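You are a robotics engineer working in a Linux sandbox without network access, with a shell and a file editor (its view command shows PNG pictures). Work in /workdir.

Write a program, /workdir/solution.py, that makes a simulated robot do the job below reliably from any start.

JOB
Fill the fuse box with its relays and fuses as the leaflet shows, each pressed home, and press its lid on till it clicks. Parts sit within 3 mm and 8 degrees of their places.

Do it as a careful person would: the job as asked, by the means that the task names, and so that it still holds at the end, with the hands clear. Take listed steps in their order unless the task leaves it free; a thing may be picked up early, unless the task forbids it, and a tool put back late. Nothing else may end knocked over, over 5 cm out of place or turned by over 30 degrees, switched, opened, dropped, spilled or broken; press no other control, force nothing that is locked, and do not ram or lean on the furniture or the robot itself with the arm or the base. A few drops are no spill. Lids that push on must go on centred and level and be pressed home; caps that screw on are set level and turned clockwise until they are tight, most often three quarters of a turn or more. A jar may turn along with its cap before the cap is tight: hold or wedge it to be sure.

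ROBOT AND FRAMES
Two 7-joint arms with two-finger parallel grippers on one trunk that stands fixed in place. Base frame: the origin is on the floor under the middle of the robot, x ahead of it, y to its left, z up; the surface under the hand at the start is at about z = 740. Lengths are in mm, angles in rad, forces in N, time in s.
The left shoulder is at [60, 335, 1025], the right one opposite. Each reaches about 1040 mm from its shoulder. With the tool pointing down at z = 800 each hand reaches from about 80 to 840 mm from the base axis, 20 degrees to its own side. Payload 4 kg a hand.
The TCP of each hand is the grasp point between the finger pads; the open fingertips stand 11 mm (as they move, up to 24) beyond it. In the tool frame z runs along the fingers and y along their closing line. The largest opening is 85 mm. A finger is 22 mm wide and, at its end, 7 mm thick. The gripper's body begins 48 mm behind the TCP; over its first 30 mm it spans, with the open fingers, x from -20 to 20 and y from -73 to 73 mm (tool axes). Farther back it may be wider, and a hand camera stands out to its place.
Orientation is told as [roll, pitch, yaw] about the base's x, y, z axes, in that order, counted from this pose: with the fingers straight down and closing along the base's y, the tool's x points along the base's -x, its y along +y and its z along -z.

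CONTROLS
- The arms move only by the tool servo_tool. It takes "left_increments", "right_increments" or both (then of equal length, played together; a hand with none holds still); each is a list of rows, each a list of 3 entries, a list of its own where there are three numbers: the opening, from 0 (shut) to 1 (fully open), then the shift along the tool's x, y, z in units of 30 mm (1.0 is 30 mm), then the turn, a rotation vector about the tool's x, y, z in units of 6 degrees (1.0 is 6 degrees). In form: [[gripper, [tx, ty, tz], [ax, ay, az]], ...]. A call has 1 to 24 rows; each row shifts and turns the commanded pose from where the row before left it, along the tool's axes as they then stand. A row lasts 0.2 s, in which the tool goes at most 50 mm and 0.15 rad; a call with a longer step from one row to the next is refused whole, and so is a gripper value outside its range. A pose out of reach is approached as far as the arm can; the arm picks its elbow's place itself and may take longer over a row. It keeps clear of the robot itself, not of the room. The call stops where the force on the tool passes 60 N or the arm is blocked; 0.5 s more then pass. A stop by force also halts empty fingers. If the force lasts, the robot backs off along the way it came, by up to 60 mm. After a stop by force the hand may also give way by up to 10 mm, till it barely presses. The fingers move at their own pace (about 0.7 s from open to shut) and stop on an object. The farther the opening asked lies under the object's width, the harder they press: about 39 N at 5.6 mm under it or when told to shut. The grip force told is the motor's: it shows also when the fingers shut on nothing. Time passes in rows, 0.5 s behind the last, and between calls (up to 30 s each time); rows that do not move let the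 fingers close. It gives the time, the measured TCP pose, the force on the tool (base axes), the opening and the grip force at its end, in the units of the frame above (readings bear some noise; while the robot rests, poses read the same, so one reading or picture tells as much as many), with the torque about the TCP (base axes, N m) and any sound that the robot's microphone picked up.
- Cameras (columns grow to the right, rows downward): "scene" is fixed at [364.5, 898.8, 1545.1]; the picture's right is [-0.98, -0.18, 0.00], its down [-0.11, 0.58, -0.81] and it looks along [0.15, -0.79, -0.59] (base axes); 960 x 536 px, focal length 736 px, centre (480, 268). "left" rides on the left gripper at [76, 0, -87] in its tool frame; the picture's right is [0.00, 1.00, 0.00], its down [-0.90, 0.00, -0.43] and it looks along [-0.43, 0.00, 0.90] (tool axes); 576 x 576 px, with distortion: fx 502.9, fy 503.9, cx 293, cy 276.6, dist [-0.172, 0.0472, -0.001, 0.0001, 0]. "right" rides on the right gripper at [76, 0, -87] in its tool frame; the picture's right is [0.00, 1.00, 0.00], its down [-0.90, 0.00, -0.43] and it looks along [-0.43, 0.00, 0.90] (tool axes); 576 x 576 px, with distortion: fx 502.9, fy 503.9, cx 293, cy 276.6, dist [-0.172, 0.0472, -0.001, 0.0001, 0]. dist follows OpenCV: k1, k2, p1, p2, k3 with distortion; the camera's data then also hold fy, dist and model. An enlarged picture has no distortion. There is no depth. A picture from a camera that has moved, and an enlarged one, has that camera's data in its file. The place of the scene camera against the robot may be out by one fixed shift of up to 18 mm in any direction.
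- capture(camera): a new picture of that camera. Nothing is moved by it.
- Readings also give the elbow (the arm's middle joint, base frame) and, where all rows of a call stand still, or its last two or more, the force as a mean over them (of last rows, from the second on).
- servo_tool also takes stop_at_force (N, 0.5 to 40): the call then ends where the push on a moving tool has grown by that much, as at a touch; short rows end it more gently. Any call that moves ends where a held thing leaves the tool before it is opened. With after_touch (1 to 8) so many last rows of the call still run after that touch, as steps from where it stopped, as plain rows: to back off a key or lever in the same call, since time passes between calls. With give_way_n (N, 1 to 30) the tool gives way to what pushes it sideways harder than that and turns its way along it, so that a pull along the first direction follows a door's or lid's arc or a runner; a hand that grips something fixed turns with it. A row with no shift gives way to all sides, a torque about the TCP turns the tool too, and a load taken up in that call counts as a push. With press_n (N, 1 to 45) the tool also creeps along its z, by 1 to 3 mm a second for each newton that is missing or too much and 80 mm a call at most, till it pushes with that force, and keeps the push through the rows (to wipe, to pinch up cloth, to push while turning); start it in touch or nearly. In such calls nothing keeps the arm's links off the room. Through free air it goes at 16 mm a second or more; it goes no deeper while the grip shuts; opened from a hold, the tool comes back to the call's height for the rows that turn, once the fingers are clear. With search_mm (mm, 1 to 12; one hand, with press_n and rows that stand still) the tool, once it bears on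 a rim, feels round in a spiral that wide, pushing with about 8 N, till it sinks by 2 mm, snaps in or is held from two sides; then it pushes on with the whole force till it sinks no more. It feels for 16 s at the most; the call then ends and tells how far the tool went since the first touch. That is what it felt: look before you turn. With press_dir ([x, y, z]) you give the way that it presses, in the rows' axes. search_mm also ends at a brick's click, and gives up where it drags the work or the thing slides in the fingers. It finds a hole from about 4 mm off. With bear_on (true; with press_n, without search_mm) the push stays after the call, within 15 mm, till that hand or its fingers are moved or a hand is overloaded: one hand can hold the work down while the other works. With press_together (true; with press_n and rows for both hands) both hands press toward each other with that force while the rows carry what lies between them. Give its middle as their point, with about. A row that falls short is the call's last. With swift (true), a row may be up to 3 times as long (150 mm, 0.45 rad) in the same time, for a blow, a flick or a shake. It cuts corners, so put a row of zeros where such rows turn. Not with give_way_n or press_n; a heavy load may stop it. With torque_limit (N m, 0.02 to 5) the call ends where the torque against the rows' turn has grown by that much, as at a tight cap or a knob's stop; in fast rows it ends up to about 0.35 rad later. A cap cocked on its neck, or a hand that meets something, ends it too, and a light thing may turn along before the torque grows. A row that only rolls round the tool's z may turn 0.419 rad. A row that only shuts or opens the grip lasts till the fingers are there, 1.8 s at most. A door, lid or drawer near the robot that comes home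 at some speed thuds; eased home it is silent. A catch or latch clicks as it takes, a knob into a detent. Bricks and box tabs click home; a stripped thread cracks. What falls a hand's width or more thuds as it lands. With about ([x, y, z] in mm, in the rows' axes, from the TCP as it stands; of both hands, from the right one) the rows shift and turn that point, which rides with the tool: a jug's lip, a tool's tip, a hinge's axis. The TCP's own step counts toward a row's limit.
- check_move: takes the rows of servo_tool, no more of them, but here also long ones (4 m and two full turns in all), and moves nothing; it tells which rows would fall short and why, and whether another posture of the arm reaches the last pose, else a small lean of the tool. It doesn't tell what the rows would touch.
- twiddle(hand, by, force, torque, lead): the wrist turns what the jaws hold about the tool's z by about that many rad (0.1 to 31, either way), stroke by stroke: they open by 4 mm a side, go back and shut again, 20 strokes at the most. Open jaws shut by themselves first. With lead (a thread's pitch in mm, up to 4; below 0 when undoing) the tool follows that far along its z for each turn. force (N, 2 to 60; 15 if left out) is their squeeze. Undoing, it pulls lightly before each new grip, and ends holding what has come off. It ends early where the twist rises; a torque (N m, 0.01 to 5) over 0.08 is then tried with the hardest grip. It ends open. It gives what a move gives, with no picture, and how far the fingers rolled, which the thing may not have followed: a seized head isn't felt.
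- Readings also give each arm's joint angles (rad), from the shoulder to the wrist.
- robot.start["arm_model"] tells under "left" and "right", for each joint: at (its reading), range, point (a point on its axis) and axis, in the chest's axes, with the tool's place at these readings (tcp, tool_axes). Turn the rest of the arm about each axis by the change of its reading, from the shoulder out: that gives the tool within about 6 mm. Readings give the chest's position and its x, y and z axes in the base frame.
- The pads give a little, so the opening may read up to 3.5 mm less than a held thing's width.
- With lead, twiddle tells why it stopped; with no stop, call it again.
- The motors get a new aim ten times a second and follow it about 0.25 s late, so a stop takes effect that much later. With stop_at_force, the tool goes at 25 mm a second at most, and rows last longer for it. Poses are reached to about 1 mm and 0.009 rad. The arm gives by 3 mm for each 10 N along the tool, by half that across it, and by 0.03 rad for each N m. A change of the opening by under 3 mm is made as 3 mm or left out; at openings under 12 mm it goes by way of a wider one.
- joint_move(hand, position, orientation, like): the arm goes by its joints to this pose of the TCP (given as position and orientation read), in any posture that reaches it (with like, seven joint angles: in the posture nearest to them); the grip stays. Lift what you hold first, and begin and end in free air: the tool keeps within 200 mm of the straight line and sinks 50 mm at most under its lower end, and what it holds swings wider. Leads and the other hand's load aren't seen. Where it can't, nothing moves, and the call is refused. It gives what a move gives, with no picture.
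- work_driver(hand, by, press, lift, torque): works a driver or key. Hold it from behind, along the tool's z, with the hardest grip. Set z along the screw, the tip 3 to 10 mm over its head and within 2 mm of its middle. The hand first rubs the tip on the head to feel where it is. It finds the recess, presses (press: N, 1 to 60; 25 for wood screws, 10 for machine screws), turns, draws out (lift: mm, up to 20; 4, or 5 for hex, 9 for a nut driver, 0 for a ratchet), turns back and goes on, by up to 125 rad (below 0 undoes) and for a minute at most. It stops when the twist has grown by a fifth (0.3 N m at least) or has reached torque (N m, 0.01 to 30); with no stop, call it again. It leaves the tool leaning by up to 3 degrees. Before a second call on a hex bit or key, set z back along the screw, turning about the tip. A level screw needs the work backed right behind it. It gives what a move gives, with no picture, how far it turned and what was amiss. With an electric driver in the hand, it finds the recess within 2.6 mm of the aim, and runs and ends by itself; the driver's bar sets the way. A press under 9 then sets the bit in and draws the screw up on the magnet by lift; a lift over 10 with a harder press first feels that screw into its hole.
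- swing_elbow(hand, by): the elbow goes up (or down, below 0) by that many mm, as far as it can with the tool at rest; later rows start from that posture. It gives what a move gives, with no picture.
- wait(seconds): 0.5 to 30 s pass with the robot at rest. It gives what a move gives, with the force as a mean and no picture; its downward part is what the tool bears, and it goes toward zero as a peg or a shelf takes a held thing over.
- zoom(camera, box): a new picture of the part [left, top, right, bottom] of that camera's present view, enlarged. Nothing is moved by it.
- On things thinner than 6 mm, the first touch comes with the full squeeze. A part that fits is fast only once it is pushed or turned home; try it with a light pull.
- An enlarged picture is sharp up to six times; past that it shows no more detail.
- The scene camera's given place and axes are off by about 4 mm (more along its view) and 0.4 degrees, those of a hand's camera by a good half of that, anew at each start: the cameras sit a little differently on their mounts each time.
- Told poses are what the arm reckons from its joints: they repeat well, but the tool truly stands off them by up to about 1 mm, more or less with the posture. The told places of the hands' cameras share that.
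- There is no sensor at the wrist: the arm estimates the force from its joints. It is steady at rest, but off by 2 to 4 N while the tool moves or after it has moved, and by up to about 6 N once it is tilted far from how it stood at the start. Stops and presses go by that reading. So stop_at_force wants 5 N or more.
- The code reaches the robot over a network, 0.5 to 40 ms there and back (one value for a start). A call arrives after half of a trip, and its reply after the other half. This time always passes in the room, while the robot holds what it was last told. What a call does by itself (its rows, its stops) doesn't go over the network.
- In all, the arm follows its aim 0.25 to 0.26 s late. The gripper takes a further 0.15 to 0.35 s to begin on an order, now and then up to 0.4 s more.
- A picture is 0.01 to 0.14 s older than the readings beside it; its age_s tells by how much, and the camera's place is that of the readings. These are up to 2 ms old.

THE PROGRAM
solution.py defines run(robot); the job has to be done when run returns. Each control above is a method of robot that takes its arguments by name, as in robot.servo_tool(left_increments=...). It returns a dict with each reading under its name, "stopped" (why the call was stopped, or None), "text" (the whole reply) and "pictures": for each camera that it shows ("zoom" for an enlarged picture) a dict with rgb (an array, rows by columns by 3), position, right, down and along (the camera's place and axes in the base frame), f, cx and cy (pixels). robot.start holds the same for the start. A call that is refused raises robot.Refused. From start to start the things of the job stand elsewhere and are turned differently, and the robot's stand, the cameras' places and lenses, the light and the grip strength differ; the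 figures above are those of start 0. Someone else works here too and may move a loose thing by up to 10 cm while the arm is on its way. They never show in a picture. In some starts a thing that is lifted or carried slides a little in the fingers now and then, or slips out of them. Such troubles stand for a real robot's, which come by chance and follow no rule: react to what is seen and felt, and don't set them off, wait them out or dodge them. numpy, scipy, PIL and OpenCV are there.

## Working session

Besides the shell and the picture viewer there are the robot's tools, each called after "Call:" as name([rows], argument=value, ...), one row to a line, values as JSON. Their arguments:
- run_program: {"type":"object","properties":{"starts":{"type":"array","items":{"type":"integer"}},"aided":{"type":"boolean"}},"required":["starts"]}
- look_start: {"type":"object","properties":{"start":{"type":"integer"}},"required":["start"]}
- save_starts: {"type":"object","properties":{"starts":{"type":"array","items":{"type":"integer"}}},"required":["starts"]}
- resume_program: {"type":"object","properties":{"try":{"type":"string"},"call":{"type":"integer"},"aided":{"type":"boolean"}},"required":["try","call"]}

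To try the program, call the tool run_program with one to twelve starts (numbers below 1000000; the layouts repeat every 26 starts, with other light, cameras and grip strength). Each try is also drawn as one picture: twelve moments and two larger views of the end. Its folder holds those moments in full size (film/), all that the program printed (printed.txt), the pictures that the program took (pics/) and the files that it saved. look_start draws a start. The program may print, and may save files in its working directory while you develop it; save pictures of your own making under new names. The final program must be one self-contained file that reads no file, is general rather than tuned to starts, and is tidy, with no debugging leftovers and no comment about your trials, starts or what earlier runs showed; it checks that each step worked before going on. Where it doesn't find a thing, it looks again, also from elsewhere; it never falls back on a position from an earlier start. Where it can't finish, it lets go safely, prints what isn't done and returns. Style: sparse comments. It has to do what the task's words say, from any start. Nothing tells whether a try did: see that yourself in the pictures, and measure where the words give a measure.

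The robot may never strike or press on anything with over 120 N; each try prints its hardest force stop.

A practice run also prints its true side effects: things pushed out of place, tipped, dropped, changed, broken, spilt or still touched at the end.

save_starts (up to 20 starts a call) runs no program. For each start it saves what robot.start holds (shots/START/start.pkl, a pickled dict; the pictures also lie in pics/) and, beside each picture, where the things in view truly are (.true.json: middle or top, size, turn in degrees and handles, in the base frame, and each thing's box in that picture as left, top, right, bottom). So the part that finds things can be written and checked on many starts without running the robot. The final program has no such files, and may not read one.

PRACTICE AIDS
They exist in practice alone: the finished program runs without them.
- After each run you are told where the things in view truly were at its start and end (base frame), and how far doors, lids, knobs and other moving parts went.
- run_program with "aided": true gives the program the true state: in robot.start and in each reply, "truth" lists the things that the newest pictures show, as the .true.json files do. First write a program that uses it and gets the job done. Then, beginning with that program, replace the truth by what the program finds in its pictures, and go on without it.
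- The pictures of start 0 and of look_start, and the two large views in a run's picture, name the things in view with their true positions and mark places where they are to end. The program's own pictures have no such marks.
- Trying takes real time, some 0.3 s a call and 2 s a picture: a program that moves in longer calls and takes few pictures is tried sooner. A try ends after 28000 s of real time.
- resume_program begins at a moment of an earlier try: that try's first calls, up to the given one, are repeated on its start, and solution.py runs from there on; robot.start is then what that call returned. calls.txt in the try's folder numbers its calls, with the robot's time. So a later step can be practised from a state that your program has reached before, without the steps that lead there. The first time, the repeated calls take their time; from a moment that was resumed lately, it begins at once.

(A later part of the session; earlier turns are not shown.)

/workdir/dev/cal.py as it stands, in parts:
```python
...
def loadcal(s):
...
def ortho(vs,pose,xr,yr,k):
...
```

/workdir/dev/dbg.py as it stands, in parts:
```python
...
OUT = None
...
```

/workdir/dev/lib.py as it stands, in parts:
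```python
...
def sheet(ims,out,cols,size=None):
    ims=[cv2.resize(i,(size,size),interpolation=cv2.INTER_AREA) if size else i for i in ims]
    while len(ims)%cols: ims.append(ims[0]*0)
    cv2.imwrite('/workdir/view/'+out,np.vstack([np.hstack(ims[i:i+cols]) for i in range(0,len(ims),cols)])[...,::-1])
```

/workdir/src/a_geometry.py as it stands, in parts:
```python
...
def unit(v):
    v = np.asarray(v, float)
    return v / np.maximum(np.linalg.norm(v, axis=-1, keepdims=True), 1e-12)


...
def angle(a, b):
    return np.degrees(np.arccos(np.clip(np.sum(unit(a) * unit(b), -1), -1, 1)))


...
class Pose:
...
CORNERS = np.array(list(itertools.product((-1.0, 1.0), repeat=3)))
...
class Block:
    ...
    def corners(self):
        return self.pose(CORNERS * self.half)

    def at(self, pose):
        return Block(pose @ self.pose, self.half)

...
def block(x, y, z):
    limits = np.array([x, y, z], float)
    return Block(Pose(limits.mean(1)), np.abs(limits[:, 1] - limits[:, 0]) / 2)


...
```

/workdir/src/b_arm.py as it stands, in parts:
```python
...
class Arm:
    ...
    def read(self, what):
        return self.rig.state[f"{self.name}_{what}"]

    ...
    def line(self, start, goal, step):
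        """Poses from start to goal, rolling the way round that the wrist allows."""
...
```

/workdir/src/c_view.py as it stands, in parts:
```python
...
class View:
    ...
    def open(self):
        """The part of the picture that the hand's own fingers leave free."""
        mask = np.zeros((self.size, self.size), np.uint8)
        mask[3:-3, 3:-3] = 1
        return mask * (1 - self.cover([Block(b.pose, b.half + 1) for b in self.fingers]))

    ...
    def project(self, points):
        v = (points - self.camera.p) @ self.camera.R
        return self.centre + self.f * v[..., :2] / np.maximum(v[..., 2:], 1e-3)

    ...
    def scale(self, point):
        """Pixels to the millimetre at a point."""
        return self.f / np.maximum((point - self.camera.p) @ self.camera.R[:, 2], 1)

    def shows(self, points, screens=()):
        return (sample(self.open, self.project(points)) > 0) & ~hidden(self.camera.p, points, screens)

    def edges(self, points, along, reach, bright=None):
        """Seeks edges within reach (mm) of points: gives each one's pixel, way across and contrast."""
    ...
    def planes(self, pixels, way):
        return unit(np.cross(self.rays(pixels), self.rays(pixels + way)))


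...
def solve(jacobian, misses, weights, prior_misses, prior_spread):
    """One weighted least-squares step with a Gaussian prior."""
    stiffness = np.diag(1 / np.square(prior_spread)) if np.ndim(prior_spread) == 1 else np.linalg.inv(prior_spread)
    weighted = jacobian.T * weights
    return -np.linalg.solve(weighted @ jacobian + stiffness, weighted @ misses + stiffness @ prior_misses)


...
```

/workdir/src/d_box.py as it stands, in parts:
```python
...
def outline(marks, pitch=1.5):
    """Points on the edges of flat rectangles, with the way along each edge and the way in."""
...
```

View /workdir/view/a.png

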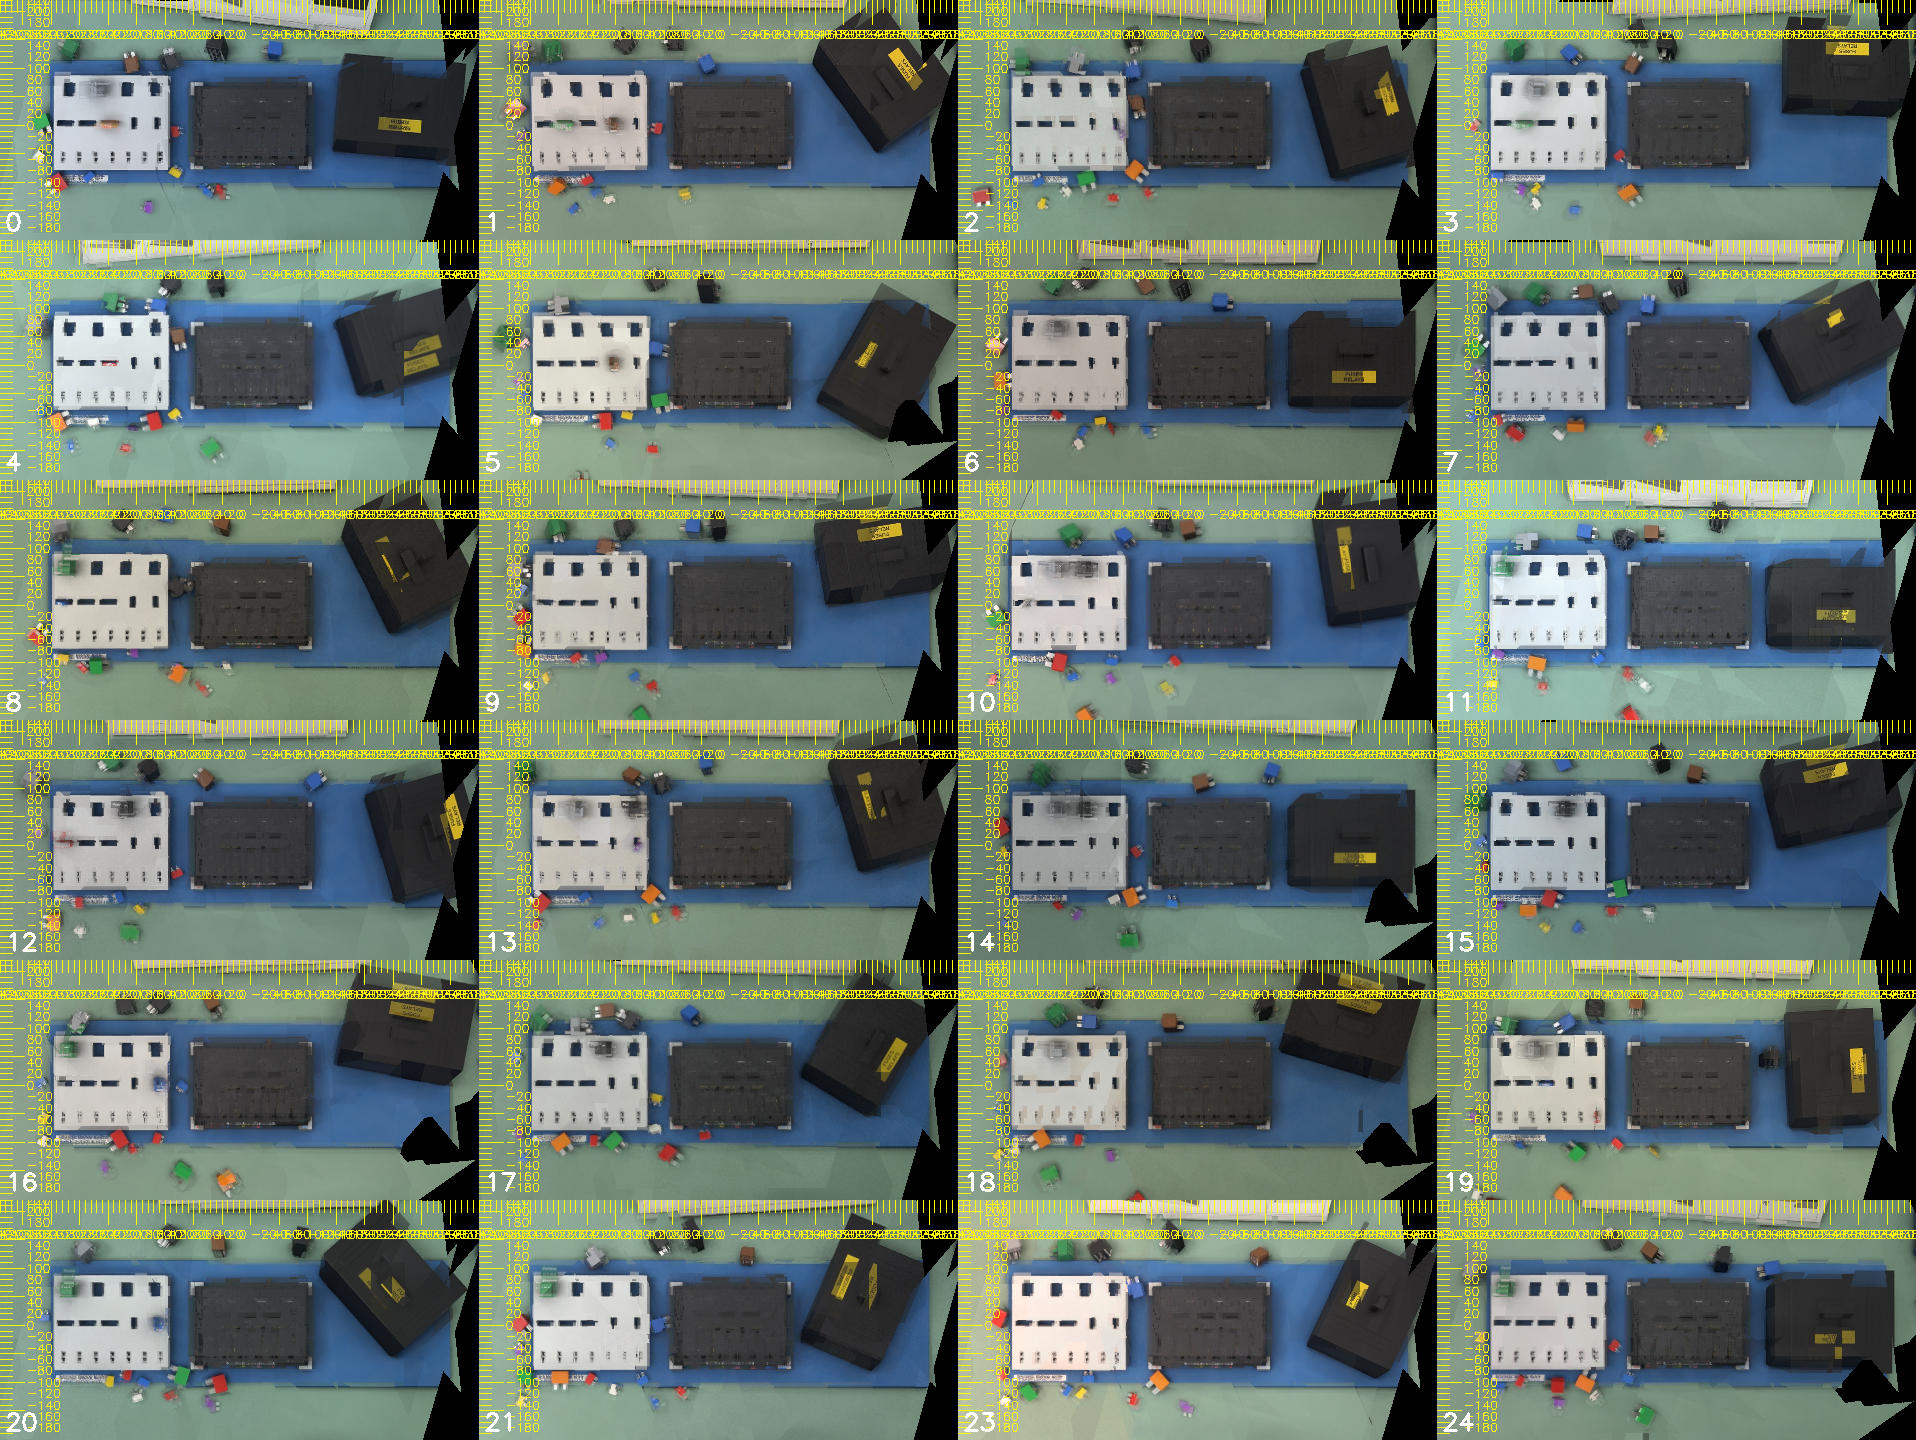

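```bash
cd /workdir && cat > /tmp/a.py <<'E'
exec(open('/workdir/dev/cal.py').read())
import io; OUT=io.StringIO()
# holder edge fit
POCK=[(57,y,24,20) for y in(-77,-27,23,73)]+[(-1,y,10,30) for y in(3,41,79)]+[(-1,y,20,11) for y in(-39,-79)]
res=[]
for s in (0,3,5,6,9,11,12,15,16,18,19,20,23,24):
    vs,arms,box=loadcal(s)
    S=[v for v in vs if v.tag in('first','survey') and v.arm.name=='right']
    H=Pose(box.p,box.R)@Pose([7,244,-19])
    rects=POCK+[(0,0,164,200)]
    th=np.zeros(3+4*len(rects))
    for reach in(2.5,1.5,1.0,.8):
        J=[];M=[]
        for k,r in enumerate(rects):
            E=outline([r],2)
            for v in S:
                side=np.where(abs(E[2][:,0])>0,(E[2][:,0]<0)*1,2+(E[2][:,1]<0))
                pts=H(E[0]+th[:3]+np.abs(E[2])*th[3+4*k+side][:,None])
                ok=v.shows(pts,[block((-66,66),(-96,96),(-36,0)).at(box)])
                if ok.sum()<5: continue
                px,way,c=v.edges(pts[ok],E[1][ok]@H.R.T,reach,E[2][ok]@H.R.T*(1 if k==len(rects)-1 else -1))
                pl=v.planes(px,way); m=np.sum(pl*(pts[ok]-v.camera.p),-1)
                j=np.zeros((len(m),len(th))); j[:,2]=pl[:,2]; j[np.arange(len(m)),3+4*k+side[ok]]=np.sum(pl*np.abs(E[2][ok]),-1)
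                g=c>1; J.append(j[g]); M.append(m[g])
        J=np.vstack(J);M=np.concatenate(M)
        th+=solve(J,M,1/(1+(M/(.4*reach))**2),th,np.ones(len(th))*5)
    res.append(th); print(s,th[2],box.p[2]-19+th[2],np.median(abs(M)))
th=np.median(res,0); sd=np.std(res,0)
for k,r in enumerate(rects):
    d=th[3+4*k:7+4*k]
    print(r, 'centre',(7+r[0]+(d[0]+d[1])/2).round(2),(244+r[1]+(d[2]+d[3])/2).round(2),'size',(r[2]+d[1]-d[0]).round(2),(r[3]+d[3]-d[2]).round(2),sd[3+4*k:7+4*k])
print(th[2])
vs,arms,box=loadcal(20)
S=[v for v in vs if v.tag in('first','survey') and angle(-v.camera.R[:,2],Z)<30]
sheet([ortho(S,box@Pose([0,0,-36]),(-125,135),(-400,400),2.3),ortho(S,box@Pose([0,0,-26]),(-125,135),(-400,400),2.3)],'a.png',1)
E
time python /tmp/a.py
```

```text
0 -0.11503020593686528 764.865727008589 0.11577840690984686
3 -0.3887145811537718 765.0069266406226 0.18537028712478332
5 0.7088824557634329 765.850405986337 0.19233269973564404
6 0.10022409150497057 766.3034744496925 0.12051763160612783
9 -0.565571956111167 765.2854024016729 0.10989293170381043
11 0.020943137920951066 766.4338793085911 0.20994509769526104
12 0.5075533269582709 765.4683266969878 0.23110514152703843
15 -1.3696954204290974 763.3433158276894 0.21669929252176168
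16 0.167604012923319 764.9507242529852 0.11412150531729992
18 -0.10972935965273803 765.6645448716777 0.08804239722863372
19 -0.5199669367084593 764.8264432076046 0.12821240881842755
20 0.38180027770197394 765.5356842251123 0.11134670812445346
23 0.12425944399438923 765.7922765129543 0.36242906923868645
24 -1.4461869071988573 763.6208180666227 0.14125061525944016
(57, -77, 24, 20) centre 64.27 168.14 size 23.84 19.82 [0.12 0.2  0.26 0.27]
(57, -27, 24, 20) centre 64.31 218.2 size 24.0 19.84 [0.49 0.87 1.27 0.47]
(57, 23, 24, 20) centre 64.2 267.61 size 24.13 19.93 [0.82 1.19 1.7  0.58]
(57, 73, 24, 20) centre 64.38 317.96 size 24.11 19.6 [0.74 1.1  1.7  0.64]
(-1, 3, 10, 30) centre 6.26 248.13 size 9.88 30.24 [0.2  0.17 0.31 0.6 ]
(-1, 41, 10, 30) centre 6.26 286.17 size 9.83 30.11 [0.18 0.21 0.36 0.37]
(-1, 79, 10, 30) centre 6.27 324.04 size 9.88 29.84 [0.25 0.23 0.41 0.7 ]
(-1, -39, 20, 11) centre 6.28 206.13 size 19.94 10.36 [0.37 0.37 0.55 0.89]
(-1, -79, 20, 11) centre 6.24 166.12 size 20.05 10.48 [0.42 0.44 0.68 0.84]
(0, 0, 164, 200) centre 7.24 244.97 size 162.6 200.55 [0.15 0.25 0.23 0.5 ]
-0.04439311086589348
real	0m7.883s
user	0m9.469s
sys	0m1.300s
```

View /workdir/view/a.png

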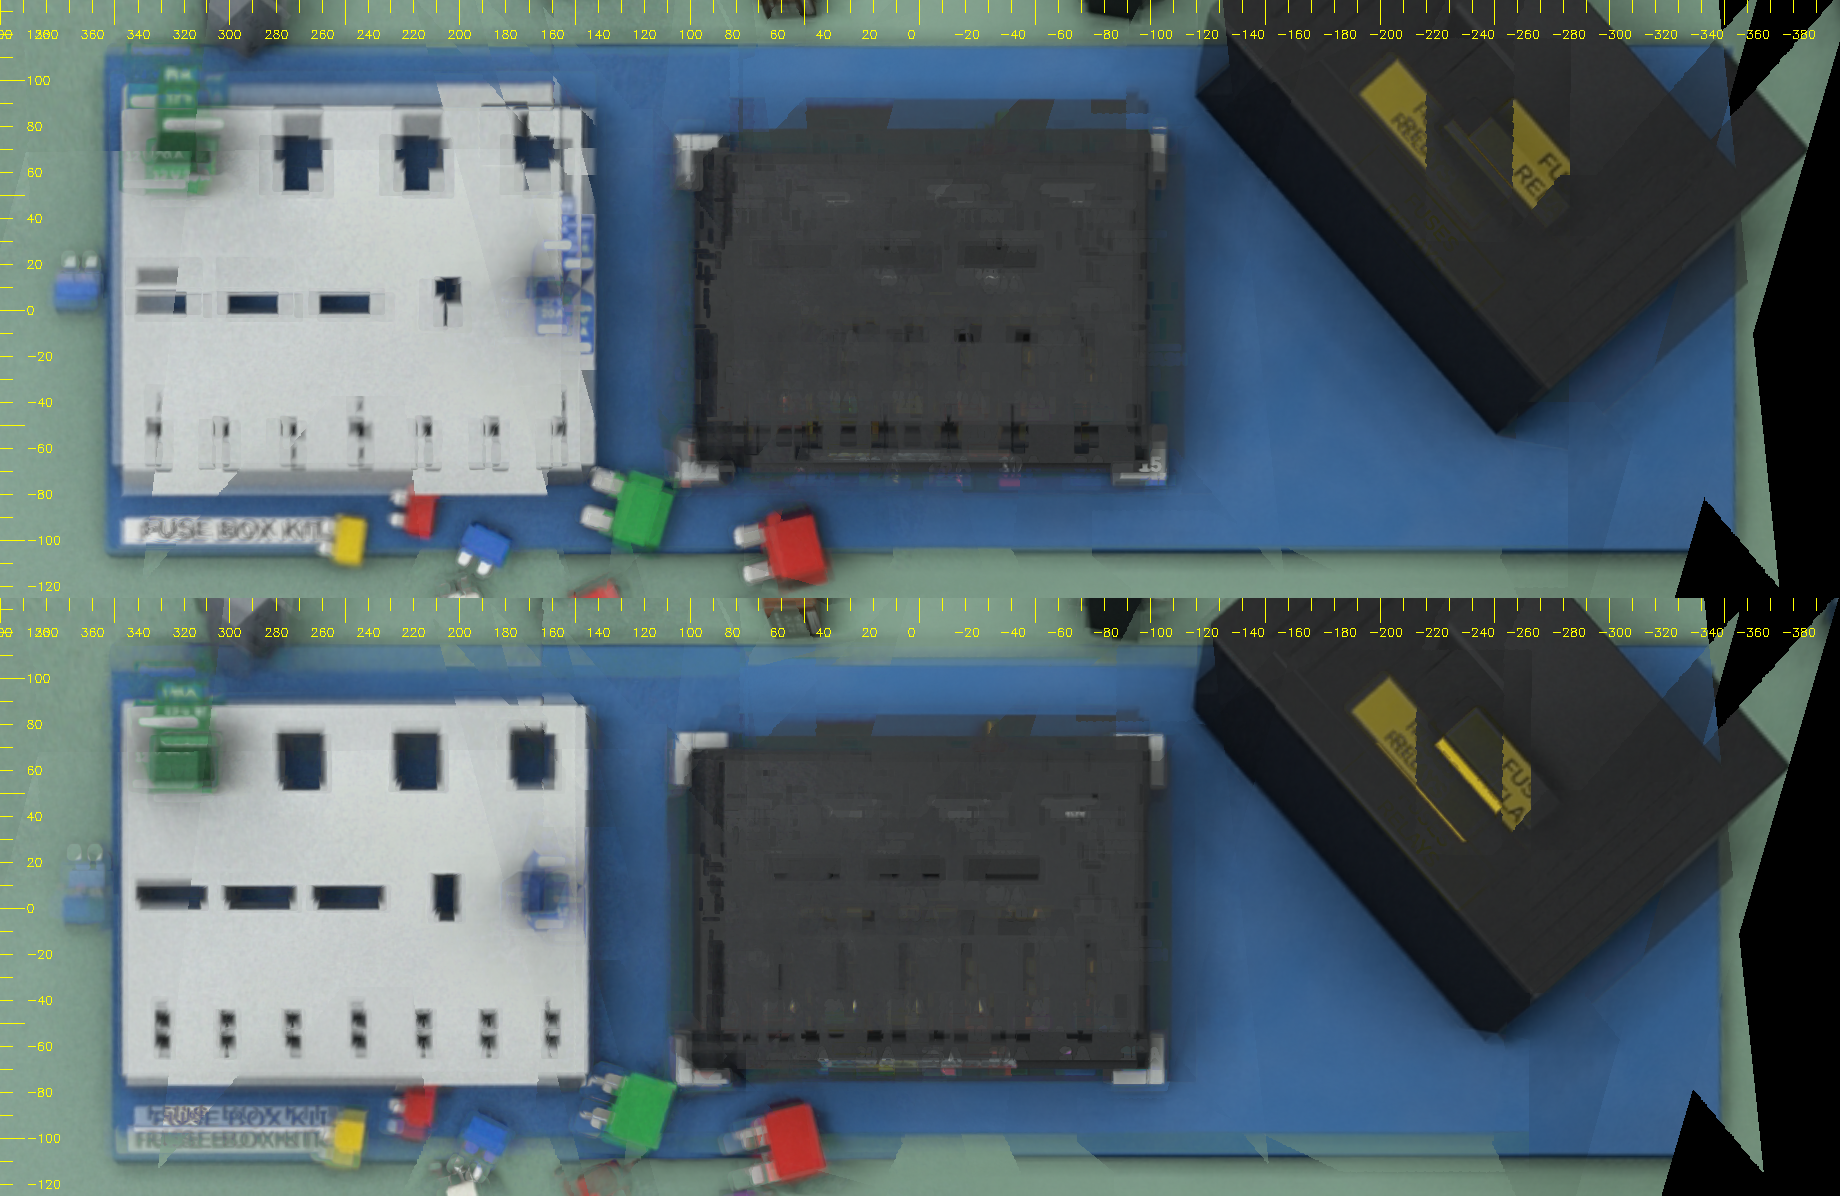

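```bash
cd /workdir && cat >> dev/cal.py <<'E'
EDGES=[(i,j) for i in range(8) for j in range(i) if bin(i^j).count('1')==1]
def draw(im,v,b,col=(255,0,255),k=1,off=(0,0)):
    px=(v.project(b.corners())+.5)*k-.5-off
    for i,j in EDGES: cv2.line(im,tuple((px[i]*16).astype(int)),tuple((px[j]*16).astype(int)),col,1,cv2.LINE_AA,4)
def crop(v,c,r,size,blocks=(),gamma=1,cols=None):
    px=v.project(np.asarray(c,float)); k=size/(2*r*v.scale(np.asarray(c,float))); off=(px+.5)*k-size/2
    im=cv2.warpAffine(v.rgb,np.array([[k,0,k*.5-.5-off[0]],[0,k,k*.5-.5-off[1]]]),(size,size),flags=cv2.INTER_CUBIC)
    im=((im/255)**gamma*255).astype(np.uint8)
    for n,b in enumerate(blocks): draw(im,v,b,cols[n] if cols else (255,0,255),k,off)
    return im
E
cat > /tmp/a.py <<'E'
exec(open('/workdir/dev/cal.py').read())
vs,arms,box=loadcal(20)
K=[block((-65,65),(-95,95),(-10,0)),block((-69,69),(-99,99),(-36,-10))]+[block((sx*54,sx*76),(sy*85,sy*107),(-36,-26)) for sx in(-1,1) for sy in(-1,1)]+[block((69,84),(-33,-27),(-23,-17))]
K=[b.at(box) for b in K]
ims=[]
for c in ([-68,98,-18],[68,98,-18],[72,-30,-18],[-68,-98,-18]):
    c=box(c)
    cand=[v for v in vs if v.shows(c+CORNERS*22).all() and (v.camera.p-c)@unit((c-box.p)*[1,1,0])>0]
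    cand.sort(key=lambda v:-v.scale(c)*np.sin(np.radians(angle(v.camera.p-c,Z))))
    for v in cand[:3]: ims.append(crop(v,c,34,480,K,.6))
sheet(ims,'a.png',4)
E
time python /tmp/a.py
```

```text
real	0m0.582s
user	0m0.663s
sys	0m0.124s
```

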